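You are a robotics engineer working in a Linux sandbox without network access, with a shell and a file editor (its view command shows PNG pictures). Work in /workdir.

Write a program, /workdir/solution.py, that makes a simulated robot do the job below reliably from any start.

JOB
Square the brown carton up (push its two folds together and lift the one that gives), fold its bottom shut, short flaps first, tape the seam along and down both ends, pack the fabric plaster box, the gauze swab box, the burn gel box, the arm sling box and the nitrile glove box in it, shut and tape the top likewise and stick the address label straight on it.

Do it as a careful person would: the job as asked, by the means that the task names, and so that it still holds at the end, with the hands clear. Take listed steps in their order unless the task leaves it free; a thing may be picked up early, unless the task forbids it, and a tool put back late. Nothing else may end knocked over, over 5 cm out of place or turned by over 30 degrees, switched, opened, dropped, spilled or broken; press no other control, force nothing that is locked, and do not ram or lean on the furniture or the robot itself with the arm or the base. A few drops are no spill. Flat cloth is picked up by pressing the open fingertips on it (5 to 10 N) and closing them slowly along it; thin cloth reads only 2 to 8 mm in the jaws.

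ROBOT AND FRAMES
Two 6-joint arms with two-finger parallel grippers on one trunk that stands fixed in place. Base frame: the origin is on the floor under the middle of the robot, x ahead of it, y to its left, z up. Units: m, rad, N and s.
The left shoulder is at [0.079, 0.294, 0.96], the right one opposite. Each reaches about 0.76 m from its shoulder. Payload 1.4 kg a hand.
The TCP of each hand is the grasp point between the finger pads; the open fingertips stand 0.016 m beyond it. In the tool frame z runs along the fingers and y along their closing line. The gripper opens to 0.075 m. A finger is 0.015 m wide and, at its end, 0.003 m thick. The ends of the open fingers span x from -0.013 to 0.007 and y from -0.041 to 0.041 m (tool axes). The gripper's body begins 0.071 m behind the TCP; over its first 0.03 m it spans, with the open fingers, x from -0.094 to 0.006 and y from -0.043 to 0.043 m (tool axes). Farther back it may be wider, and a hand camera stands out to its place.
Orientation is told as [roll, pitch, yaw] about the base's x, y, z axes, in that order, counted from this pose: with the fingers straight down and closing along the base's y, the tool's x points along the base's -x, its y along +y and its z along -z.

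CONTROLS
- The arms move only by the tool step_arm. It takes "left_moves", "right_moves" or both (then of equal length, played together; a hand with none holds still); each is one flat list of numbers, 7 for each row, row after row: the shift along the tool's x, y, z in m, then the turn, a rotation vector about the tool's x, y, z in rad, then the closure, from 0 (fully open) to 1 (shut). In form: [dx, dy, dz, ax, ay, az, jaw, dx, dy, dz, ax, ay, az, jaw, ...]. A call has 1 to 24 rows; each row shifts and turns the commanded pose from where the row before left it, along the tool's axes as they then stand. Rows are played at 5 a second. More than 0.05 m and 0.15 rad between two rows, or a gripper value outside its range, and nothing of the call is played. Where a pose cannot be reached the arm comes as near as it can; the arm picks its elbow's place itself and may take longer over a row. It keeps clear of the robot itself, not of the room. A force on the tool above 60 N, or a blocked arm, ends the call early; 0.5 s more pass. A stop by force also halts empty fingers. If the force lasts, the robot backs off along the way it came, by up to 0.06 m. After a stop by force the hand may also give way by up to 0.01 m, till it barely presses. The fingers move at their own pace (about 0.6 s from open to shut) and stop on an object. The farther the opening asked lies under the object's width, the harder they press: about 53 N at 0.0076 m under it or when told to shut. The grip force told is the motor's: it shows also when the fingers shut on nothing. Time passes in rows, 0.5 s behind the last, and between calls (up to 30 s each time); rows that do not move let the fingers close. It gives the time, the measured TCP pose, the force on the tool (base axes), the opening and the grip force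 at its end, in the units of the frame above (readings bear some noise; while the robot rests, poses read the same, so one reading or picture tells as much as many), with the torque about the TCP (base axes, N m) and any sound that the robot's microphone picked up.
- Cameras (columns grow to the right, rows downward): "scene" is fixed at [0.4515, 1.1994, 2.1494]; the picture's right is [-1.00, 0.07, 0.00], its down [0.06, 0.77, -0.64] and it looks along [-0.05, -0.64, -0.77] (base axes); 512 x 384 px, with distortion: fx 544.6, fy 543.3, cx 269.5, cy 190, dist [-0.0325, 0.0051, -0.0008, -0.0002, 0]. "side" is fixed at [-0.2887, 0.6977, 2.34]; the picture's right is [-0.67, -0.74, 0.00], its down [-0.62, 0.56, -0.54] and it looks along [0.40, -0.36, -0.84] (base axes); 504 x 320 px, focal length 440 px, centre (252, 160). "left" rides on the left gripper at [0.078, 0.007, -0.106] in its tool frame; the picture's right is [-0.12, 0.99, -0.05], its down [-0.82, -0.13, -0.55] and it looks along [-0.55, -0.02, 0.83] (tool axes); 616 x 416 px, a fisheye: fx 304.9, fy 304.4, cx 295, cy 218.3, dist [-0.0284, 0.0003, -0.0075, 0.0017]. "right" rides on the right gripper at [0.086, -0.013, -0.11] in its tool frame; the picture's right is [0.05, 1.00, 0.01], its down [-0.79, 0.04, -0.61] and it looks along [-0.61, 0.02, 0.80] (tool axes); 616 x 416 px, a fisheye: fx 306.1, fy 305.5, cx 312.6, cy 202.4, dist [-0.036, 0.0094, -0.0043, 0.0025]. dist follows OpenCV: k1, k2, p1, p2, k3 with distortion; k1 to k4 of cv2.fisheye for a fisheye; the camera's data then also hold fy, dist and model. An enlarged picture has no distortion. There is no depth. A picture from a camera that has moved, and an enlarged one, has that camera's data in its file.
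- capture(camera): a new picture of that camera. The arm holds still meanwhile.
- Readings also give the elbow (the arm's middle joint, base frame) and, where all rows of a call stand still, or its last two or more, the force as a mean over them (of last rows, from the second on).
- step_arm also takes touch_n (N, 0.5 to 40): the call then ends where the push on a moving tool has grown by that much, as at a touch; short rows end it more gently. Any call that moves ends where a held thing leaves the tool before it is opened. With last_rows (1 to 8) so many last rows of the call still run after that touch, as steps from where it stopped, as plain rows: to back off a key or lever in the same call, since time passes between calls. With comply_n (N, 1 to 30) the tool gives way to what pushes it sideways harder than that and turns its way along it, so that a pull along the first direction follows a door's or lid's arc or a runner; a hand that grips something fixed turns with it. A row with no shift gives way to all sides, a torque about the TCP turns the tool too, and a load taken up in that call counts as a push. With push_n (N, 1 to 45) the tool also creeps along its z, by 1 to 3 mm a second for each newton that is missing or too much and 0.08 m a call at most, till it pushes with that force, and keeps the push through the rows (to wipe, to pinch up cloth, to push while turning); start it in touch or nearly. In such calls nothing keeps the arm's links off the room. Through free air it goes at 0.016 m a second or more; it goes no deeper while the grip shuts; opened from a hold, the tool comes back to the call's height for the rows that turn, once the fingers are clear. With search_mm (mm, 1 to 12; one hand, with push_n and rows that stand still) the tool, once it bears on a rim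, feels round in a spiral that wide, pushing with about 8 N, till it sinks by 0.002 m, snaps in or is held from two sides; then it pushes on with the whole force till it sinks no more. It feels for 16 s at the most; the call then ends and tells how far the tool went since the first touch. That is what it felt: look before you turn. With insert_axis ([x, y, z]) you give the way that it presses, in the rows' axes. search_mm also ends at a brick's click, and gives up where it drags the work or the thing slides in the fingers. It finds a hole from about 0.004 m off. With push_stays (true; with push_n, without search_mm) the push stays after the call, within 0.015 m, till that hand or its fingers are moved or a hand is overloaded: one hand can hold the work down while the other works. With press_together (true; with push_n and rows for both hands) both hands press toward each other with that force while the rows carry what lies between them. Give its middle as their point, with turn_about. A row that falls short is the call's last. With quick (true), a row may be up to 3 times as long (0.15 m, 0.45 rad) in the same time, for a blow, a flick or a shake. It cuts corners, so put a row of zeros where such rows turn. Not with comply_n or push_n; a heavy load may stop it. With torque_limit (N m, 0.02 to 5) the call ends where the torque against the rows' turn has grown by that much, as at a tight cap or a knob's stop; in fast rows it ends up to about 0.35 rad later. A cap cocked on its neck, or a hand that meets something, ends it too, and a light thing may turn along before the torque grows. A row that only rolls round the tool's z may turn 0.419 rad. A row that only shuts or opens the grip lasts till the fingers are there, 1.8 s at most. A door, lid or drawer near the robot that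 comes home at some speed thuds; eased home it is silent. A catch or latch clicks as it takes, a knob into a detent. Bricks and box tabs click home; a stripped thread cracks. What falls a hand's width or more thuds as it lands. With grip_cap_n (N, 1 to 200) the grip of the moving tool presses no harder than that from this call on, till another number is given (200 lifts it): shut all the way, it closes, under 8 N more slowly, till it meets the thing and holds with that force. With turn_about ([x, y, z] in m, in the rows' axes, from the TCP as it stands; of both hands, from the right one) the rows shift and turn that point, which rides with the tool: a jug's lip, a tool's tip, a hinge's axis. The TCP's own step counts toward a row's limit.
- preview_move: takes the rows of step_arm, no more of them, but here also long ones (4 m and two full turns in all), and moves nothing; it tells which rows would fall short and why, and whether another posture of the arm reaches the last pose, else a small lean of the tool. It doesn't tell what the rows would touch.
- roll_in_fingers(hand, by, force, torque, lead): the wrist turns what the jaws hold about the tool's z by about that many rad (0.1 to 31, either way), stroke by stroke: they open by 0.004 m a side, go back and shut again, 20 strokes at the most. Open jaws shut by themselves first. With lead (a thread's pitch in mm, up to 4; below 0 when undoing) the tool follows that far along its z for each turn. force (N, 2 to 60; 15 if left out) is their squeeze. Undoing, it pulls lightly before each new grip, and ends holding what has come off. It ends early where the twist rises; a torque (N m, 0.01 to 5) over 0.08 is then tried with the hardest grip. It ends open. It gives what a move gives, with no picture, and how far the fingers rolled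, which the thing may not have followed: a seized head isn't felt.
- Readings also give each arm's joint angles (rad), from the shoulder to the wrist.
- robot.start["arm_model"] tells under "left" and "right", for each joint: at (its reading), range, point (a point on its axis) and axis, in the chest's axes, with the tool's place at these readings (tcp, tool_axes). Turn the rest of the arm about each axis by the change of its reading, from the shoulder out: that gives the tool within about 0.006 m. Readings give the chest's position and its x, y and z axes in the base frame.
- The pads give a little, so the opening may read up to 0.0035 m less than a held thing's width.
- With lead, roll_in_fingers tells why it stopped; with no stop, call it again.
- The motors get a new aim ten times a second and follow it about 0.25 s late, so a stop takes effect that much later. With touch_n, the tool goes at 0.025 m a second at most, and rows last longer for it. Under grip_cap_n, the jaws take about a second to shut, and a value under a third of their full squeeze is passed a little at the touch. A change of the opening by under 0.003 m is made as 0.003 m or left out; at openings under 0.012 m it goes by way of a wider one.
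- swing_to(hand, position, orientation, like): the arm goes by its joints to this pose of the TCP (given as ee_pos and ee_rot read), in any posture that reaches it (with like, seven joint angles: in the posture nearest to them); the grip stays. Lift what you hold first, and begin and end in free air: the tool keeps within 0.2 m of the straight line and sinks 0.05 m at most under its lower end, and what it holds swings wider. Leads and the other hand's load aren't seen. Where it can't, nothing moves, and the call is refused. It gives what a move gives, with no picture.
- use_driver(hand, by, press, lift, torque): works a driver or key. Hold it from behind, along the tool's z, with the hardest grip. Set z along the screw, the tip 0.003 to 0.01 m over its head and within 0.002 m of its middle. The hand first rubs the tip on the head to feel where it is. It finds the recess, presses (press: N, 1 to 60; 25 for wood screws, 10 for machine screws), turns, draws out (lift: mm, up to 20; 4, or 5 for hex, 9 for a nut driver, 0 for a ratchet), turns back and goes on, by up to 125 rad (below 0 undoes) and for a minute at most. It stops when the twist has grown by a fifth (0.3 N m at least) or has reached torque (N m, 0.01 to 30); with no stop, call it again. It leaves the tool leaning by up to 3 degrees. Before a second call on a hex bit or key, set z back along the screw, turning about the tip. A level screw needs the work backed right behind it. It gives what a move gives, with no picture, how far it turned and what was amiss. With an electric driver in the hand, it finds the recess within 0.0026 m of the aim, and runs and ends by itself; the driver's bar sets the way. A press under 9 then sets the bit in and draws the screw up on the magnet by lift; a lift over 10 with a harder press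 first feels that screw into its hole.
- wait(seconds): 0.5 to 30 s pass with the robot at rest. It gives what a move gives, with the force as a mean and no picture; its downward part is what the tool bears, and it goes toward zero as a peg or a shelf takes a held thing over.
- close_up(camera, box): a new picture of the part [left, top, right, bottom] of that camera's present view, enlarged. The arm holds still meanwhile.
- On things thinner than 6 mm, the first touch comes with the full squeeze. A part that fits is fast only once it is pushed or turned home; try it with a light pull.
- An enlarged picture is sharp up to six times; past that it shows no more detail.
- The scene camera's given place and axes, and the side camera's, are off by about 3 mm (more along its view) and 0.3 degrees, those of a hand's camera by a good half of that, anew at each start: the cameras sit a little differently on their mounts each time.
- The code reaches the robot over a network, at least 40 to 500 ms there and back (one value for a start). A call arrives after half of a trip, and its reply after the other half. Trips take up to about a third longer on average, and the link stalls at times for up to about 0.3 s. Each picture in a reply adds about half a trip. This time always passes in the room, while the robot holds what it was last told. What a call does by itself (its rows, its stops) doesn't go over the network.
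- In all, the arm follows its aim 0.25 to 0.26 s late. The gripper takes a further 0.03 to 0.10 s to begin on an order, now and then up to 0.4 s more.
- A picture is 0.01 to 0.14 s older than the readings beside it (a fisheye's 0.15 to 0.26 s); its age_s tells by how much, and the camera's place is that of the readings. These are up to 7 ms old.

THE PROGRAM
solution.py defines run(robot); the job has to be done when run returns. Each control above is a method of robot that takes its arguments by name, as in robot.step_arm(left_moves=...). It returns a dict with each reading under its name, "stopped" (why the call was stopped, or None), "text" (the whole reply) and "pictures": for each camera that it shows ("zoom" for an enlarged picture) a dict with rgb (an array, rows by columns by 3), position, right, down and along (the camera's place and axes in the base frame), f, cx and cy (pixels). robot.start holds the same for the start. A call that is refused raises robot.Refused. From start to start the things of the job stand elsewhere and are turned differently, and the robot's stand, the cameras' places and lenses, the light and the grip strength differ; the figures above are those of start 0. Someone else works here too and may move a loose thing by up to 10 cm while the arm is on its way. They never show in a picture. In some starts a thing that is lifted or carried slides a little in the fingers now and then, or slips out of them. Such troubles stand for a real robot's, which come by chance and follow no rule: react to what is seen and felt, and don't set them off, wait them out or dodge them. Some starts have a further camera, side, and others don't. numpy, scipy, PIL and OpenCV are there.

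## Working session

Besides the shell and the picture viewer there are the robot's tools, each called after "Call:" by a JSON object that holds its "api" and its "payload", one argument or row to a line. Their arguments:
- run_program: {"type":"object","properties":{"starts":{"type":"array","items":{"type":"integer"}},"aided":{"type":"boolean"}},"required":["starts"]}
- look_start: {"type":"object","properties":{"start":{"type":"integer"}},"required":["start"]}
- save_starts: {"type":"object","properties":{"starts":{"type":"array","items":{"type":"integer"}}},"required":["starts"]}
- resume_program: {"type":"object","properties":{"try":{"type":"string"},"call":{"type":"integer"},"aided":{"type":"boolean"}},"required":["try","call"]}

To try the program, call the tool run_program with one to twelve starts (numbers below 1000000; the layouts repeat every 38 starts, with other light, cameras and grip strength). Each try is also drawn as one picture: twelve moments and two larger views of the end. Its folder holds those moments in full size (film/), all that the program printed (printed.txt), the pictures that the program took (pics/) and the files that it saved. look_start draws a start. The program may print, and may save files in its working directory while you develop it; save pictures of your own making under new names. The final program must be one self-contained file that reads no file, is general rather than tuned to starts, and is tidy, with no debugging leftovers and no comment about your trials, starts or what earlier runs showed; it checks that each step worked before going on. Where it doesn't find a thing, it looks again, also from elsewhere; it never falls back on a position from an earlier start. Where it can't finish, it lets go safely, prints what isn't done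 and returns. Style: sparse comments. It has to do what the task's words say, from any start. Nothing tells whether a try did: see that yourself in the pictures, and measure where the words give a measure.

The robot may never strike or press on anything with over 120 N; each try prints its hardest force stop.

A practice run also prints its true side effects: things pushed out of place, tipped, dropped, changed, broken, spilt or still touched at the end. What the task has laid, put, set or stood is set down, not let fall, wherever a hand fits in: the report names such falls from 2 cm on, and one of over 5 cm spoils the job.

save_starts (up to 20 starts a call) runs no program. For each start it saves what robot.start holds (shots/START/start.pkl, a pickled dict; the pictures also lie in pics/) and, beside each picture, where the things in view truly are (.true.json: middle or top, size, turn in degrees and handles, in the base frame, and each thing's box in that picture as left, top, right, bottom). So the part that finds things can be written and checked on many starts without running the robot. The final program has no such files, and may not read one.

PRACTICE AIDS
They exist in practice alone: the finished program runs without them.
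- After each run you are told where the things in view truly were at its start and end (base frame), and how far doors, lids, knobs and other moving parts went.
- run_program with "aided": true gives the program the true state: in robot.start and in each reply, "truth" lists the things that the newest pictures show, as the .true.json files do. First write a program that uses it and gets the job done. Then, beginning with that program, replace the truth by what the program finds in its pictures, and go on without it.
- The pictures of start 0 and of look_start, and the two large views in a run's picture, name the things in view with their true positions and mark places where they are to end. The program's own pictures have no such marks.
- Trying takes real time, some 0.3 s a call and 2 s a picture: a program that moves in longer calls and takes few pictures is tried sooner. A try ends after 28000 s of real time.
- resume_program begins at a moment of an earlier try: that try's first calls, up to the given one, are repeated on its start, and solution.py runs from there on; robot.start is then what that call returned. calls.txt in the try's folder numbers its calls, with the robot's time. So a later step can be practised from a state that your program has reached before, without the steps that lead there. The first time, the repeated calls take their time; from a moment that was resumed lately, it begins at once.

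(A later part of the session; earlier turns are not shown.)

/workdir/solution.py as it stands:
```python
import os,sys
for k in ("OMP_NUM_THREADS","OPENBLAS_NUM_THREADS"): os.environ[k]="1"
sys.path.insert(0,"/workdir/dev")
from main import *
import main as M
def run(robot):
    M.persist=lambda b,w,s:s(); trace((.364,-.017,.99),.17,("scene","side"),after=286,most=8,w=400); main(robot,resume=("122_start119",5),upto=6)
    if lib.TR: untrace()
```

```bash
cd /workdir && ls src dev && wc -l src/* && cat dev/build.sh && cat dev/sol && cat dev/main.py
```

```text
dev:
__pycache__
an.py
an2.py
ba.py
benches.pkl
benches.py
build.sh
data.py
dry
ed.py
kin.py
layouts.py
lib.py
main.py
mot.py
py
rips.py
sol
solt
t.py
t1.py
t2.py
t3.py
t_cal.py
t_cal2.py
t_dry.py
t_limbs.py
t_map.py
t_see.py
t_stat.py
t_stat2.py
t_survey.py
t_tape.py
up.py
who
x_fold.py
x_gun.py
x_label.py
x_pack.py
x_tape.py
x_tape1.py

src:
00_base.py
10_space.py
20_rig.py
30_calib.py
35_fit.py
40_plan.py
42_survey.py
45_things.py
47_bench.py
50_handling.py
55_square.py
60_carton.py
65_flaps.py
70_tape.py
75_pack.py
80_label.py
85_layout.py
90_run.py
   244 src/00_base.py
   110 src/10_space.py
   312 src/20_rig.py
   133 src/30_calib.py
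   153 src/35_fit.py
   192 src/40_plan.py
    55 src/42_survey.py
   226 src/45_things.py
   211 src/47_bench.py
   204 src/50_handling.py
   122 src/55_square.py
   230 src/60_carton.py
   159 src/65_flaps.py
   201 src/70_tape.py
    56 src/75_pack.py
    86 src/80_label.py
   149 src/85_layout.py
    51 src/90_run.py
  2894 total
#!/bin/sh
cd /workdir; cat src/[0-9]*.py | grep -v 'if DEBUG' > solution.py; python3 -m py_compile solution.py; wc solution.py
#!/bin/sh
# usage: sol ['resume=("082",5),upto=9']
printf 'import os,sys\nfor k in ("OMP_NUM_THREADS","OPENBLAS_NUM_THREADS"): os.environ[k]="1"\nsys.path.insert(0,"/workdir/dev")\nfrom main import *\ndef run(robot): main(robot,%s)\n' "$1" > /workdir/solution.py
cd /tmp && python3 /workdir/solution.py && echo import ok
from lib import *
import lib
TN={'tape gun':'red tape gun','label feeder':'address label'}
LAST=[]
lib.DEBUG=lambda w,views,thing,found,support,share: LAST.append((views,thing,found,support,share))
def err(a,c):
    d=mm((a.T-c.T)[:3,3]); r=np.degrees(log(a.T[:3,:3]@c.T[:3,:3].T)).round().astype(int)
    return '%d,%d,%d/%d'%(*d,r[2])+('(%d,%d)'%tuple(r[:2]) if np.abs(r[:2]).max()>1 else '')
_glance=Bench.glance
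def glance(s,*guesses,spread=None):
    b=s.rig; b.fresh=[]; KEEP[0]=1; LAST.clear(); t0=time.process_time()
    r=_glance(s,*guesses,spread=spread); KEEP[0]=0
    views,_,f,sup,sh=next((x for x in LAST if x[2] is r),LAST[-1]); txt=''
    if isinstance(f,Carton):
        txt=folds(f)
        if sum(n.endswith('flap') for n in set(b.fresh))>=2:
            c=true_carton(b,False); txt+=' ERR '+err(f,c)+' sh%d '%np.degrees(c.shear)+' '.join('%s%s=%d'%(n[0],'bt'[e>0],np.degrees(a)) for (n,e),a in c.folds.items() if abs(a-f.folds.get((n,e),0))>.09 and any(n in x and ('top' if e>0 else 'bottom') in x for x in b.fresh))
    elif TN.get(f.name,f.name) in b.fresh:
        t=b.T[TN.get(f.name,f.name)]; txt='ERR %s/%d tilt%s'%(mm(f.T[:3,3]-t['centre']),np.degrees(wrap(yaw_of(f.T[:,0])-rad(t['yaw']),FLAT)),t.get('tilt'))
    say(b.n,'SEE' if r else 'MISS',f.name[:7],callers().replace('find:','').split('<',1)[-1] if 'find:' in callers()[:5] else callers().rsplit('<',1)[0],''.join(v.name[:2] for v in views),'%d/%d'%(sup*100,sh*100),'d',err(f,guesses[0]),txt)
    os.makedirs('fit',exist_ok=True)
    if views: grid([overlay(v,f.shape(),360,s.others(f)) for v in views],4,'fit/%d.jpg'%b.n); pickle.dump(([lean(v) for v in views],guesses,spread,s.others(f),f),open('fit/%d.pkl'%b.n,'wb'))
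    return r
_gauge=Bench.gauge
def gauge(s,fl):
    b=s.rig; b.fresh=[]; KEEP[0]=1; r=_gauge(s,fl); KEEP[0]=0
    say(b.n,'GAUGE',callers().split('<')[0],*['%s%s=%d(%s)'%(n[0],'bt'[e>0],np.degrees(a),''.join('%d%s'%(t['now'],'?'*(t['name'] not in b.fresh)) for k,t in b.T.items() if k.startswith(n) and k.endswith('flap') and ('top' in k)==(e>0))) for (n,e),a in zip(fl,r)]); return r
Bench.gauge=gauge
def lean(v):
    import copy; v=copy.copy(v); v.__dict__.pop('tones',None); return v
Bench.glance=glance
_let=lib.let_go
def let_go(b,w):
    e=sys.exception(); say(b.n,'TROUBLE',e,where(e)); print(' ',b.n,where(e)[:70]); b.snap(w.carton.T[:3,3],.35); _let(b,w)
lib.let_go=let_go
_roll=Strip.roll
def roll(s,*a): n=s.rig.n; ok=_roll(s,*a); say(s.rig.n,'roll',a[0],ok,s.rig.n-n,'calls off',mm(s.off)); return ok
Strip.roll=roll
def main(robot,resume=None,upto=99):
    t0=time.time(); words='survey'; k0=0
    try:
        if resume: k0=resume[1]; b,w,lay=load(robot,resume[0],str(k0))
        else:
            b=Rig(robot); views,P=survey(b); b.save('cal'); pickle.dump(([lean(v) for v in views],P),open('views.pkl','wb')); w=Bench(b,views,P); del views; LAST.clear()
        if k0==0: persist(b,w,lambda:bring_within_reach(b,w)); lay=Layout(b,w)
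        say('layout',*[gs(T) for T in (lay.folding[-1],lay.taping[-1],lay.folding[1],lay.taping[1],lay.rest)])
        for k,(words,step) in list(enumerate(steps_of(b,w,lay)))[k0:]:
            b.save(str(k),w,lay); say('== %d %s call %d t=%d real %d cpu %d'%(k,words,b.n,b.t,time.time()-t0,time.process_time()),*NOTES); NOTES.clear()
            if k>=upto: break
            persist(b,w,step)
        import resource; print('DONE',b.n,'calls',round(time.time()-t0),'s',resource.getrusage(0).ru_maxrss>>10,'MB')
    except Failed as e: print('FAILED',words,b.n,e,where(e)); say('FAILED',e,where(e),tried(),*NOTES)
```

```bash
cd /workdir && cat src/65_flaps.py
```

```text
# ---------------------------------------------------------------- flaps

SHANK = vec(-0.008, 0, -0.004)
STRADDLE = 0.03
SHORT_FOLDS = rad(np.r_[-10:126:15, 135])
FAR_FOLDS, NEAR_FOLDS = rad(vec(0, 15, 30, 45, 55, 63, 70)), rad(np.arange(0, 91, 10))


def dipped(direction, dip):
    return direction * np.cos(dip) - Z * np.sin(dip)


def short_flap_way(hand, mouth, room, neighbours):
    """Aims that fold a short flap far past flat, since it springs back. The fingers straddle its edge, so that a pad bears on it."""
    name = mouth.left if hand.side > 0 else mouth.right
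    folds = SHORT_FOLDS + min(mouth.fold(name), 0) * (SHORT_FOLDS < 0)
    flaps, inward = [mouth.folded(fold).flap(name, mouth.end)[0] for fold in folds], -mouth.folded(FLAT).wall(name)[0][:3, 1]
    dips, leans, twists = np.array(list(product(np.arange(0.6, 2.2, 0.15), np.arange(-1.05, 1.06, 0.15), np.arange(-2, 3) / 4))).T
    axes = turn(Z, twists) @ turn(inward, leans) @ turn(np.cross(Z, inward), dips) @ aim(inward, np.cross(Z, inward))
    holds = touching((0, 0, 0), axes, (0, -STRADDLE / 2, 0.016))[:, None] @ pose(axes=turn(Z, (0, np.pi)))
    stations = []
    for flap, fold, neighbour in zip(flaps, folds, neighbours):
        tip_first = (dips < max(fold, 1.4)) & (axes[:, :, 2] @ flap[:3, 1] < -np.cos(1.1 + max(1.2 - fold, 0)))
        spot = at(flap, (0, CARD / 2, np.interp(fold, (1.3, 2.1), (0.062, 0.044)))) - 0.012 * mouth.out
        T = shifted(holds[tip_first & (np.abs(twists) <= max(fold / 2, 0))].reshape(-1, 4, 4), spot)
        stations.append((T, [*room, *TRUNK, neighbour, *eased(mouth.folded(fold).blocks(), 0.008)]))
    way = feasible(*best_way(hand, stations, STRADDLE), "fold the short flaps")
    return [Aim(T, STRADDLE, -3.5 * (fold > 0) * flap[:3, 1]) for T, flap, fold in zip(way, flaps, folds)]


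def short_flap_ways(rig, mouth, room):
    left, right = rig.hands
    left_half = Block(pose(mouth.place(0.1, 0, 0.25), aim(Z, mouth.along)), (0.2, 0.28, 0.42))
    way = short_flap_way(right, mouth, room, [left_half] * len(SHORT_FOLDS))
    return {left: short_flap_way(left, mouth, room, [right.obstacle(goal.T, STRADDLE) for goal in way]), right: way}


def fold_short_flaps(rig, bench):
    """Both at once, so that the carton stays put."""
    mouth = Mouth(bench.carton)
    ways = short_flap_ways(rig, mouth, bench.room(Carton))
    for hand, way in ways.items():
        hover(rig, hand, way[0].T, bench.room(), STRADDLE, way=Z)
    seen = bench.confirm(mouth.carton).T @ inv(mouth.carton.T)
    for hand in rig.hands:
        ways[hand] = [replace(goal, T=seen @ goal.T) for goal in ways[hand]]
        reach(rig, hand, ways[hand][0].T, bench.room(), STRADDLE, way=Z)
    rig.lead({hand: way[1:] for hand, way in ways.items()}, 3)
    rig.call("wait", seconds=10)
    rig.move({hand: [goal.T for goal in way[:3:-1]] for hand, way in ways.items()}, 0.06)
    bench.note(mouth.folded(1.3))
    for hand in rig.hands:
        withdraw(rig, hand, bench.room())
    stand_clear(rig, bench)
    bench.find(mouth.folded(1.35), mouth.folded(0.7), spread=mouth.doubt(0.01, 0.14))
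    if min(bench.gauge(mouth.flaps("left", "right"))) < 0.65:
        raise Failed("a short flap does not stay folded")


def edge_way(hand, mouth, folds, obstacles, askew=0.36):
    """Aims that bear the near flap down with the fingers lying across its edge."""
    stations = []
    for fold in folds:
        carton = mouth.folded(FLAT, fold, 0.8)
        edge = at(carton.flap(mouth.near, mouth.end)[0], FLAP * Z)
        T = touching(edge + 0.05 * Z, facing(dipped(mouth.out, max(fold - 0.7, 0)), askew), SHANK)
        for _ in range(8):
            T = shifted(T, -clearance(placed(T, tool_balls(0)), [carton.panels()[mouth.near, mouth.end]])[:, None] * Z)
        stations.append((T, obstacles + TRUNK + carton.blocks(*mouth.flaps(mouth.near), slack=0.01)))
    way = feasible(*best_way(hand, stations, 0, room=0.01), "fold the near flap")
    leans = np.maximum(0.38 - folds / 3, 0)
    forces = np.minimum(0.35, folds - folds[0]) / (FLAP * np.sin(folds + leans))
    return [Aim(T, 0, force * dipped(mouth.out, FLAT - lean), SHANK) for T, lean, force in zip(way, leans, forces)]


def over_short_flaps(mouth, up):
    """The right hand's pose with its tips over one short flap, its heel over the other and its wrist away from the far flap."""
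    axes = turn(mouth.along, rad(-10)) @ turn(Z, rad(-9)) @ aim(dipped(mouth.along, rad(51)), Z)
    return touching(mouth.place(0.06, -0.005, up), axes, (-0.006, 0, 0.016))


def far_flap_way(rig, mouth, room):
    """Poses of the left hand as it folds the far flap in a pinch, beside the right hand."""
    left, right = rig.hands
    folds = np.maximum(FAR_FOLDS, mouth.fold(mouth.far))
    swept = [mouth.folded(FLAT, 0, fold).panels()[mouth.far, mouth.end] for fold in FAR_FOLDS[:3]]
    holding = np.array([over_short_flaps(mouth, up) for up in (-0.007, 0.05)])
    feasible(None, unease(right, holding, room + TRUNK + swept, 0).max(), "hold the short flaps")
    flaps = mouth.carton.flap(mouth.far, mouth.end, folds)[0]
    holds = inv(flaps[0]) @ pinches(at(flaps[0], 0.058 * Z) + 0.095 * mouth.along, flaps[0, :3, 1], 0.06)
    costs = np.array([unease(left, flap @ holds, [*room, *TRUNK, right.obstacle(over_short_flaps(mouth, 0.07 * (fold > 0.8)), 0),
                                                  *mouth.folded(1.8, 0, fold).blocks(*mouth.flaps(mouth.far))], CARD)
                      for flap, fold in zip(flaps, folds)])
    k = np.argmin(costs[:5].sum(axis=0) + np.minimum(costs[5:], 8).sum(axis=0))
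    return feasible(flaps @ holds[k], costs[:5, k].max(), "take hold of the far flap")[costs[:, k] < 100]


def check_flaps(rig, mouth, room):
    """Raises NoRoom unless the flaps can be folded where the carton stands. Returns the left hand's hold on the far flap."""
    wedged = Mouth(Mouth(mouth.folded(FLAT)).folded(0, 0, 0))
    hold = far_flap_way(rig, wedged, room)[3]
    edge_way(rig.right, wedged, NEAR_FOLDS[::3], room + [rig.left.obstacle(hold, CARD)])
    short_flap_ways(rig, Mouth(mouth.folded(0, 0, 0)), room)
    return hold


def fold_near_flap(rig, bench, way):
    """The left hand bears the far flap down on the short flaps, so that they let the near flap pass."""
    left, right = rig.hands
    mouth = Mouth(bench.carton)
    plan = right, mouth, NEAR_FOLDS, bench.room(Carton) + [left.obstacle()]
    aims = edge_way(*plan) if passes(edge_way, *plan) else edge_way(*plan, 0.6)
    aims += aims[-1:]
    reach(rig, right, shifted(aims[0].T, 0.012 * Z), bench.room(), 0, way=Z)
    rig.go(left, *[Aim(T, 0, -5 * Z) for T in way], speed=0.05, spin=0.3)
    holds = [way[-1]] * 4 + [between(way[-1], way[0], 0.5)] + [way[0]] * len(aims)
    rig.lead({right: aims, left: [Aim(T, 0, -4 * Z - goal.push * (0.6, 0.6, 0)) for T, goal in zip(holds, aims)]}, 3)
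    rig.go(left, way[0])
    rig.call("wait", seconds=4)
    rig.go(right, *[goal.T for goal in aims[:3:-1]], shifted(aims[4].T, 0.03 * Z), speed=0.05)
    folded = bench.note(mouth.folded(FLAT, 0.85, 0.8))
    make_way(rig, right, bench.room() + mouth.carton.blocks())
    bench.note(bench.glance(folded, spread=mouth.doubt(0.006, 0.1)) or folded)
    return bench.gauge(mouth.flaps(mouth.near))[0] > 0.45


def fold_long_flaps(rig, bench, ground):
    """The right hand keeps the short flaps down till the far flap has passed over them. Then the carton is drawn to a level frame."""
    left, right = rig.hands
    mouth = Mouth(bench.carton)
    way = far_flap_way(rig, mouth, bench.room(Carton))
    hover(rig, left, way[0], bench.room(), 0.05)
    bench.confirm(mouth.carton)
    reach(rig, left, way[0], bench.room(), 0.05)
    pinch_card(rig, left)
    if max(mouth.fold(mouth.near), mouth.fold(mouth.far)) < 0.5:
        reach(rig, right, over_short_flaps(mouth, 0.035), bench.room(), 0, way=Z)
        rig.go(right, Aim(over_short_flaps(mouth, -0.007), 0, -1.5 * Z), speed=0.04)
    rig.go(left, *[Aim(T, 0, -3 * Z) for T in way[1:4]], speed=0.05, spin=0.3)
    begun = bench.note(mouth.folded(FLAT, mouth.fold(mouth.near), 0.8))
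    withdraw(rig, right, bench.room(), way=Z)
    bench.note(bench.glance(begun, spread=mouth.doubt(0.005, 0.08)) or begun)
    if mouth.fold(mouth.near) < 0.45 and not any(fold_near_flap(rig, bench, way[3:]) for _ in range(2)):
        raise Failed("the near flap does not stay folded")

    mouth = Mouth(bench.carton)
    drag = between(mouth.ground(), ground, np.linspace(0.2, 1, 5)) @ inv(mouth.ground()) @ left.T
    rig.go(left, *drag[left.joints(drag)[1] > 0.02], speed=0.06, spin=0.3)
    rig.settle(left, 0.003)
    rig.grip(left, 0.025)
    mouth = Mouth(mouth.moved_to(ground))
    bench.note(mouth.folded(1.45, 0.85, 0.58 * FAR_FOLDS[len(way) - 1]))
    withdraw(rig, left, bench.room())
    stand_clear(rig, bench)
    bench.find(bench.carton, spread=mouth.doubt(0.009, 0.14))
    if min(bench.gauge(mouth.flaps(mouth.near, mouth.far))) < 0.35:
        raise Failed("a long flap does not stay folded")
```

View /workdir/view/a.png

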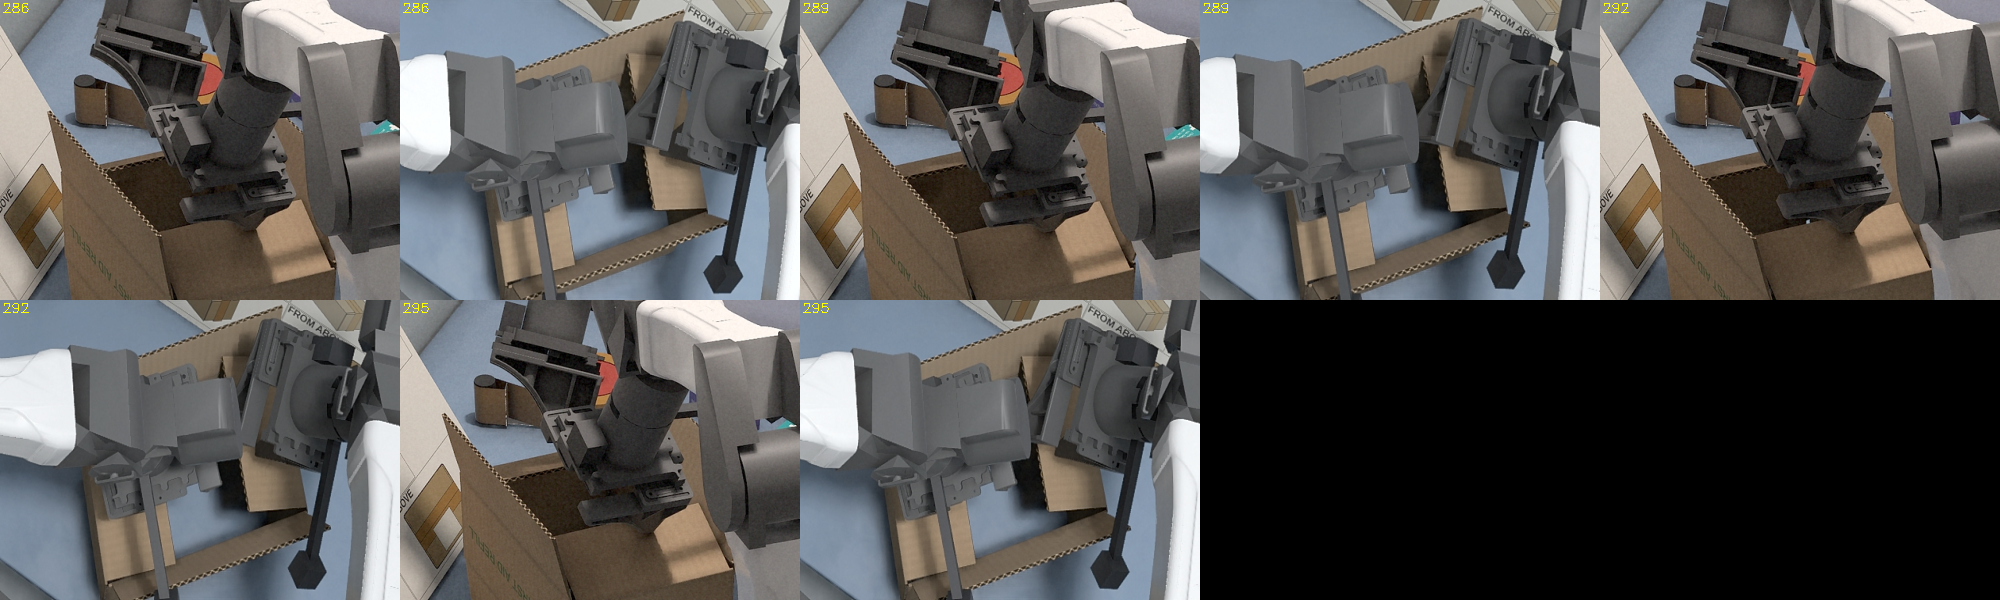

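```bash
cd /workdir && cat src/55_square.py src/60_carton.py
```

```text
# ---------------------------------------------------------------- squaring the carton

CREASE = 0.35
TIP_THICKNESS = 0.0032


def corner_first(push, side):
    """Tool axes that lead with the front corner of one fingertip."""
    x, y, z = (ANY_AXES.mT @ push).T * vec(1, side, 1)[:, None]
    return ANY_AXES[(x > 0.15) & (y > 0.15) & (z - 0.14 * y > 0.1)]


def tip_corner(hand, gap):
    return vec(0.007, -hand.side * (gap / 2 + TIP_THICKNESS), 0.016)


def opening_stages(carton):
    """The lying carton as it slides to the right and opens, to a little past square."""
    shears = [carton.shear] + [shear for shear in rad([32, 60, 85, 108]) if shear > carton.shear + 0.2]
    slides = 0.075 * (np.cos(carton.shear) - np.maximum(np.cos(shears), 0))
    return [replace(carton, T=carton.T @ pose(slide * X), shear=shear) for slide, shear in zip(slides, shears)]


def fold_way(hand, stages, room):
    """Poses that keep a fingertip's corner in a fold. At first the other finger rests on the table and sets its height."""
    k, side = (1 - hand.side) // 2, -hand.side
    height = stages[0].folds_at()[k, 2] - stages[0].folds_at()[0, 2] + 0.0035
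    height *= height < 0.025
    gap = max(height / 0.45 - 2 * TIP_THICKNESS, 0)
    stations = []
    for stage in stages:
        fold, opposite = stage.folds_at()[[k, 1 - k]]
        axes = corner_first(unit((opposite - fold) * (1, 1, k)), side)
        if stage is stages[0] and height:
            rise = side * axes[:, 2, 1]
            axes = axes[(rise > 0.3 + 0.2 * (1 - k)) & (rise < 0.6) & (axes[:, 2, 0] < -0.05)]
        stations.append((touching(fold, axes, tip_corner(hand, gap)), eased(room[:1] + stage.blocks(), 0.004) + room[1:] + TRUNK))
    way, cost = best_way(hand, stations, gap, room=0.008)
    return way, k * max(height / (side * way[0][2, 1] + 1e-9) - 2 * TIP_THICKNESS, 0), cost


def push_folds(rig, bench, force, most):
    """Push the folds together, lifting the right one, and bend the carton on to the given shear, since it springs back."""
    left, right = rig.hands
    room, stages = bench.room(Carton), opening_stages(bench.carton)
    along, axes, corners = bench.carton.T[:3, 0], {}, {}
    beside = {hand: -0.008 * hand.side * along for hand in rig.hands}

    def aims(n, push, down=0.0, lift=0.0):
        folds = stages[n].folds_at()
        return {hand: [Aim(touching(fold + beside[hand] + lift * Z, axes[hand][n], corners[hand]), None,
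                           push * hand.side * unit(folds[1] - folds[0]) - down * (fold[2] < bench.table + 0.025) * Z, corners[hand])]
                for hand, fold in zip(rig.hands, folds) if hand in axes}

    for hand in rig.hands:
        way, gap, cost = fold_way(hand, stages, room)
        axes[hand] = [T[:3, :3] for T in feasible(way, cost, "push the carton's folds")]
        corners[hand] = tip_corner(hand, rig.grip(hand, gap))
        reach(rig, hand, aims(0, 0, lift=0.03)[hand][0].T, bench.room(), way=Z)
    stages = opening_stages(bench.confirm(bench.carton))
    rig.move(aims(0, 0, lift=0.008), speed=0.05)
    for hand in rig.hands:
        rig.settle(hand, 0.002)
    rig.move(aims(0, 1, 4), speed=0.03)
    on_table = stages[0].folds_at()[1, 2] < bench.table + 0.025
    beside[left] -= left.miss
    beside[right] -= right.miss if on_table else 0.005 * Z
    for push in (4, 4.7, 5.4, 6.1, 6.8):
        beside[right] -= 0.005 * along
        rig.move({left: aims(0, 2.5, 6)[left], right: aims(0, push * on_table, 3)[right]}, speed=0.02)
        beside[right] -= right.miss @ along * along
    for n, stage in enumerate(stages):
        lever = LENGTH * WIDTH * np.sin(stage.shear) / norm(np.subtract(*stage.folds_at()))
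        push = force if stage.shear < rad(40) else CREASE / lever
        rig.move(aims(n, push, 2 * (n == 0), 0.003 * (n > 0)), speed=0.06)
        if (right.miss - left.miss) @ along > (0.07 if n or not on_table else 0.02):
            raise Failed("a finger slipped off a fold")
        for hand in rig.hands:
            beside[hand] = beside[hand] * (1, 1, 0) - max(left.miss @ along - 0.005, 0) * along

    last = replace(stages[-1], T=shifted(stages[-1].T, beside[left] @ along * along))
    hinge, fold = at(last.T, (LENGTH / 2, WIDTH / 2, 0)), at(right.goal.T, corners[right])

    def bent(shear, down):
        place = hinge + turn(last.T[:3, 2], last.shear - shear) @ (fold - hinge)
        return Aim(touching(place, axes[right][-1], corners[right]), None, -down * (Z + 0.2 * along), corners[right])

    bench.note(replace(last, shear=rad(88)))
    rig.go(right, bent(rad(115), 5), speed=0.04)
    rig.go(left, left.goal.T)
    withdraw(rig, left, room + replace(last, shear=rad(135)).blocks(), way=0.3 * Z - along)
    rig.go(right, bent(rad(125), 4), bent(most, 5), speed=0.04, rest=12)
    rig.go(right, bent(rad(120), 1.5), bent(rad(105), 1), bent(rad(90), 0), speed=0.04)
    withdraw(rig, right, bench.room(), way=Z + along)
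    stand_clear(rig, bench)
    bench.find(bench.carton, *stages[-3::-1], spread=doubt(0.012, 0.12))


def shift_flat(rig, bench, goal):
    """Push the flat carton along and across, to a place."""
    for axis, half in ((0, (LENGTH + WIDTH) / 2), (2, LONG_PIVOT + FLAP)):
        carton = bench.carton
        step = carton.T[:3, axis] * ((goal - carton.T[:3, 3]) @ carton.T[:3, axis])
        if norm(step) > 0.015:
            spot = carton.folds_at().mean(axis=0) - (half + 0.012) * unit(step)
            overhangs = bench.margin(spot) < 0.01
            shove(rig, bench, carton, vec(*spot[:2], bench.table + 0.004 * overhangs), step + 0.008 * unit(step), 2 * (not overhangs), 0.5)


def square(rig, bench):
    force, most = 14.0, rad(136)
    for _ in range(5):
        if bench.carton.shear > rad(82):
            return
        push_folds(rig, bench, force, most)
        if bench.carton.shear > rad(68):
            most = min(most + 1.2 * (FLAT - bench.carton.shear), rad(155))
        else:
            force += 3
    raise Failed("the carton does not stay square")


# ---------------------------------------------------------------- turning the carton

CLASP = 6.0
LEVEL_AXES = np.array([turn(Z, bearing) @ turn(Y, np.pi / 2 + dip) @ turn(Z, roll) for bearing, dip, roll
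                       in product(np.arange(-2.4, 2.41, 0.12), (0, 0.09, 0.18), np.arange(24) * np.pi / 12)])


class Mouth:
    """The upper end of a standing carton as the robot faces it: its walls' names, its middle and its axes."""

    def __init__(self, carton):
        self.end = TOP if carton.T[2, 2] > 0 else BOTTOM
        self.right, self.left = sorted(("left", "right"), key=lambda name: carton.wall(name)[0][:3, 1] @ (-0.5, 1, 0))
        self.along = unit(carton.T[:3, 0] * (1, 1, 0)) * (1 if self.left == "right" else -1)
        self.out = np.cross(self.along, Z)
        self.near, self.far = sorted(("front", "back"), key=lambda name: carton.wall(name)[0][:3, 1] @ self.out)
        self.middle = np.mean([carton.flap(name, self.end)[0][:3, 3] for name in (self.near, self.far)], axis=0) + CARD / 2 * Z
        self.carton = carton

    def place(self, along=0.0, out=0.0, up=0.0):
        return self.middle + along * self.along + out * self.out + up * Z

    def ground(self):
        """A level frame on the table under the carton, with x away from the robot."""
        return pose((*self.middle[:2], lowest(self.carton)), aim(Z, self.out))

    def moved_to(self, ground):
        return replace(self.carton, T=ground @ inv(self.ground()) @ self.carton.T)

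    def fold(self, name):
        return self.carton.folds.get((name, self.end), 0.0)

    def folded(self, short, *long):
        """The carton with its short flaps, which wedge it square, and, if given, its near and its far flap at these angles."""
        carton = self.carton.squared(np.interp(short, (0, 0.4, 0.8, 1.3), (1, 0.4, 0.17, 0.055)))
        return carton.folded(self.end, left=short, right=short, **dict(zip((self.near, self.far), long)))

    def flaps(self, *names):
        return [(name, self.end) for name in names or WALLS]

    def doubt(self, place, folds):
        return doubt(place, 0.02, *(folds, 0.02)[::-self.end])


def standing(carton, ground, end):
    """The carton stood on a level frame with that end up; what is now its upper wall faces the robot."""
    return resting(carton, ground @ pose(axes=aim(end * Z, end * Y * (-1 if carton.T[2, 1] < -0.5 else 1))), ground[2, 3])


def carton_balls(carton):
    """Balls along the carton's outermost edges."""
    return np.vstack([placed(T, string((-length / 2, 0, z), (length / 2, 0, z), 0.004, 6))
                      for T, length in (carton.flap(*flap) for flap in FLAPS) for z in (0, FLAP)])


def choose_ground(bench, balls, room, liking, check, what):
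    """Find a level frame that has room for the balls and passes a check. Returns what the check gives for it."""
    grounds = bench.places(rad(np.arange(-20, 71, 5)), 0.016)
    rim = np.c_[turn(Z, np.arange(12) * np.pi / 6) @ X * (HALF_WIDTH, HALF, 0), np.zeros(12)]
    margin = bench.margin(placed(grounds, rim)).min(axis=1).clip(None, 0.06)
    usable = (margin > 0.012) & (np.abs(grounds[:, 1, 3]) < 0.35) & (grounds[:, 0, 3] < 0.58)
    grounds = grounds[usable]
    clear = clearance(placed(grounds, balls), room[1:] + TRUNK, 0.06)
    cost = 6 * (1 - margin[usable] / 0.06) ** 2 + 8 * (1 - clear / 0.06) ** 2 + 100 * (clear < 0.009)
    grounds, cost = grounds[cost < 100], cost[cost < 100]
    cost += liking(grounds)
    for _ in range(min(np.sum(cost < 100), 60)):
        k = cost.argmin()
        try:
            return check(grounds[k])
        except NoRoom:
            cost += 3 * np.exp(-(effort(grounds, grounds[k]) / 0.04) ** 2)
            cost[k] = np.inf
    raise NoRoom("there is no room to " + what)


def effort(grounds, start):
    """How far a carton's ends have to go between level frames."""
    return norm((grounds - start)[..., :3, 3]) + 0.15 * norm((grounds - start)[..., :3, 0])


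def clasp_way(hand, stages, spot, room):
    """Aims that press shut fingertips on an end wall from stage to stage. They hold only while the hand is about level."""
    name, stations, pushes = max(("left", "right"), key=lambda wall: stages[0].wall(wall)[0][1, 1] * hand.side), [], []
    for stage in stages:
        wall = stage.panels()[name]
        pushes.append(-wall.T[:3, 1])
        axes = LEVEL_AXES[LEVEL_AXES[:, :, 2] @ pushes[-1] > 0.4]
        corners = np.where(axes.mT @ pushes[-1] > 0, (0.007, 0.003, 0.016), (-0.008, -0.003, 0.016))
        T = touching(at(wall.T, (stage.T[:3, :3] @ spot) @ wall.T[:3, :3] * (1, 0, 1) + CARD / 2 * Y), axes, corners)
        T = T[(hand.joints(T)[1] > 0.05) & (hand.joints(shifted(T, -0.015 * pushes[-1]))[1] > 0.03)]
        T = T[clearance(placed(T, tool_balls(0)), [wall]) > -0.0005]
        stations.append((T, room + TRUNK + stage.blocks(*WALLS)))
    way = feasible(*best_way(hand, stations, 0), "clasp the carton")
    return [Aim(T, 0, CLASP * push) for T, push in zip(way, pushes)]


def clasp_ways(rig, stages, spot, room):
    swept = clearance(np.array([carton_balls(stage) for stage in stages[1:]]), room[1:] + TRUNK)
    feasible(None, 100 * (swept.min() < 0.008), "move the carton")
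    return {hand: clasp_way(hand, stages, spot, room) for hand in rig.hands}, stages[-1]


def clasp(rig, bench, ways, end):
    """Move the carton between both hands; it can swing about the line between them."""
    start = bench.carton
    for hand, way in ways.items():
        reach(rig, hand, shifted(way[0].T, -0.015 * unit(way[0].push)), bench.room(), 0, way=Z - way[0].push)
    bench.confirm(start)
    rig.move({hand: [way[0].T, way[0]] for hand, way in ways.items()}, 0.04)
    rig.move({hand: way[1:] for hand, way in ways.items()}, 0.045, 0.3, rest=2)
    rig.move({hand: [way[-1].T, shifted(way[-1].T, -0.015 * unit(way[-1].push))] for hand, way in ways.items()}, 0.04)
    bench.note(end)
    for hand, way in ways.items():
        withdraw(rig, hand, bench.room(), way=Z - way[-1].push)
    stand_clear(rig, bench)
    bench.find(end, start, spread=doubt(0.01))


def near_side(carton):
    return -0.055 * Mouth(carton).out @ carton.T[:3, :3]


def swivel(rig, bench):
    """Push the standing carton's left end away till the right hand can get at its right end. Returns its mouth."""
    for _ in range(3):
        mouth = Mouth(bench.carton)
        if not passes(clasp_way, rig.right, [mouth.carton.varied(vec(0, 0, 0, 0.1))], near_side(mouth.carton), []):
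            shove(rig, bench, mouth.carton, mouth.place(0.085, -HALF_WIDTH - 0.014, -0.04), 0.075 * turn(Z, -0.15) @ mouth.out, 0, 0.9,
                  turned(mouth.carton.T, mouth.place(-0.1), Z, -0.33))
    return Mouth(bench.carton)


def tip_over(rig, bench, goal):
    """Lift the standing carton by its near side, so that it rolls on to its far wall, where it can be stood on the goal."""
    mouth, room = swivel(rig, bench), bench.room(Carton)
    carton, start, spot = mouth.carton, mouth.ground(), near_side(mouth.carton)
    rolled = [inv(start) @ resting(carton, turned(carton.T, at(carton.T, spot), mouth.along, angle), bench.table).T
              for angle in rad([0, 15, 32, 46, 70, 80, 90])]
    rolled = [shifted(T, vec(0.009 * k, 0, lift)) for k, (T, lift) in enumerate(zip(rolled, (0, 0, 0.005, 0.025, 0.04, 0.015, 0)))]

    def check(ground):
        stages = [replace(carton, T=between(start, ground, share) @ T) for share, T in zip((0, 0.05, 0.15, 0.4, 0.75, 1, 1), rolled)]
        rolling_way(rig, stages[-1], standing(stages[-1], goal, -mouth.end), room)
        return clasp_ways(rig, stages, spot, room)

    balls = carton_balls(replace(carton, T=rolled[-1]))
    clasp(rig, bench, *choose_ground(bench, balls, room, lambda grounds: 30 * effort(grounds, goal), check, "turn the carton over"))


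def rolling_way(rig, lying, upright, room):
    """A hand and poses that stand a lying carton up: pinch the upper flap, lift, and roll half a turn about the slanting fingers."""
    end, name = Mouth(upright).end, max(WALLS, key=lambda wall: lying.wall(wall)[0][2, 1])
    best = (None, np.inf)
    for hand, slant, flip in product(rig.hands[::-1], np.arange(-0.6, 0.61, 0.15), (0, np.pi)):
        hold = pose((0, 0, FLAP - 0.028), turn(Y, slant) @ DOWN @ turn(Z, flip))
        hold[2, 3] += 0.09 * max(hold[2, 0] - 0.25, 0)  # the flap's corner has to stay out of the fingers' roots
        held = placed(inv(lying.flap(name, end, -0.2)[0] @ hold), carton_balls(lying.folded(end, **{name: -0.2})))
        bends = np.arange(0.25, 1.0, 0.1)
        first, last = (carton.flap(name, end, -bends)[0] @ hold for carton in (lying, upright))
        open_ones = pose(at(lying.flap(name, end)[0], hold[:3, 3]), first[:, :3, :3])
        taking = unease(hand, first, room + TRUNK, 0.014) + unease(hand, open_ones, room + TRUNK, 0.06) + 4 * bends ** 2
        leaving = (unease(hand, last, room + TRUNK, 0.05) + 4 * bends ** 2)[:5]
        before, ends = open_ones[taking.argmin()], (first[taking.argmin()], last[leaving.argmin()])
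        total = 3 * slant ** 2 + taking.min() + leaving.min()
        if total > min(best[1], 100):
            continue
        axes = hand.tool(np.linspace(*hand.joints(np.array(ends))[0], 13))[:, :3, :3]
        places = np.linspace(ends[0][:3, 3], ends[1][:3, 3], 13)
        for back, clear in product((0, 0.04, 0.08), (0.04, 0.08, 0.11)):
            way = pose(places - back * unit(ends[0][:3, 2] * (1, 1, 0)), axes)
            way[:, 2, 3] += np.maximum(lowest(lying) + clear - placed(way, held)[..., 2].min(axis=1), 0)
            free = clearance(placed(way, held), room + TRUNK, 0.04).min()
            cost = total + unease(hand, way, room + TRUNK, 0).max() + 10 * (back + clear) + 10 * (1 - free / 0.04) ** 2
            best = min(best, ((hand, [before, ends[0], *way, ends[1]]), cost + 100 * (free < 0.01)), key=lambda plan: plan[1])
    return feasible(*best, "stand the carton up")


def stand_up(rig, bench, ground, end):
    lying = bench.carton
    upright = standing(lying, ground, end)
    hand, (before, *way) = rolling_way(rig, lying, upright, bench.room(Carton))
    hover(rig, hand, before, bench.room(), 0.06)
    bench.confirm(lying)
    reach(rig, hand, before, bench.room(), 0.06)
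    rig.go(hand, Aim(between(before, way[0], 0.5), 0.03), Aim(way[0], 0.014), speed=0.03)
    pinch_card(rig, hand, 30)
    rig.go(hand, *way[1:-1], shifted(way[-1], 0.014 * Z), speed=0.1, spin=0.5)
    bench.note(upright)
    set_down(rig, hand, 0.016)
    rig.grip(hand, 0.05)
    withdraw(rig, hand, bench.room())
    stand_clear(rig, bench)
    bench.find(upright, lying, spread=Mouth(upright).doubt(0.014, 0.1))


def pinch_card(rig, hand, force=200):
    if not 0.3 * CARD < rig.grip(hand, 0, force) < 2.5 * CARD:
        raise Failed("a flap was not gripped")


def slide(rig, bench, liking, avoided=(), for_folding=False):
    """Slide the standing carton to a place that is liked, between both hands."""
    mouth, room = swivel(rig, bench), bench.room(Carton)
    start, spot = mouth.ground(), 0.028 * Z

    def check(ground):
        if for_folding:
            check_flaps(rig, Mouth(mouth.moved_to(ground)), room)
        return clasp_ways(rig, [mouth.moved_to(T) for T in between(start, ground, np.linspace(0, 1, 5))], spot, room)

    balls = carton_balls(mouth.moved_to(pose()))
    clasp(rig, bench, *choose_ground(bench, balls, [*room, *avoided], liking, check, "move the carton"))


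def stand(rig, bench, ground, end):
    """Get the carton to stand near a level frame, with that end up."""
    for _ in range(6):
        axis = bench.carton.T[:3, 2] * end
        if abs(axis[2]) < 0.7:
            stand_up(rig, bench, ground, end if axis[0] < 0 else -end)
        elif axis[2] < 0:
            tip_over(rig, bench, ground)
        elif passes(check_flaps, rig, Mouth(bench.carton), bench.room(Carton)):
            return
        else:
            slide(rig, bench, lambda grounds: 200 * effort(grounds, ground), for_folding=True)
    raise Failed("the carton does not stand as it should")
```

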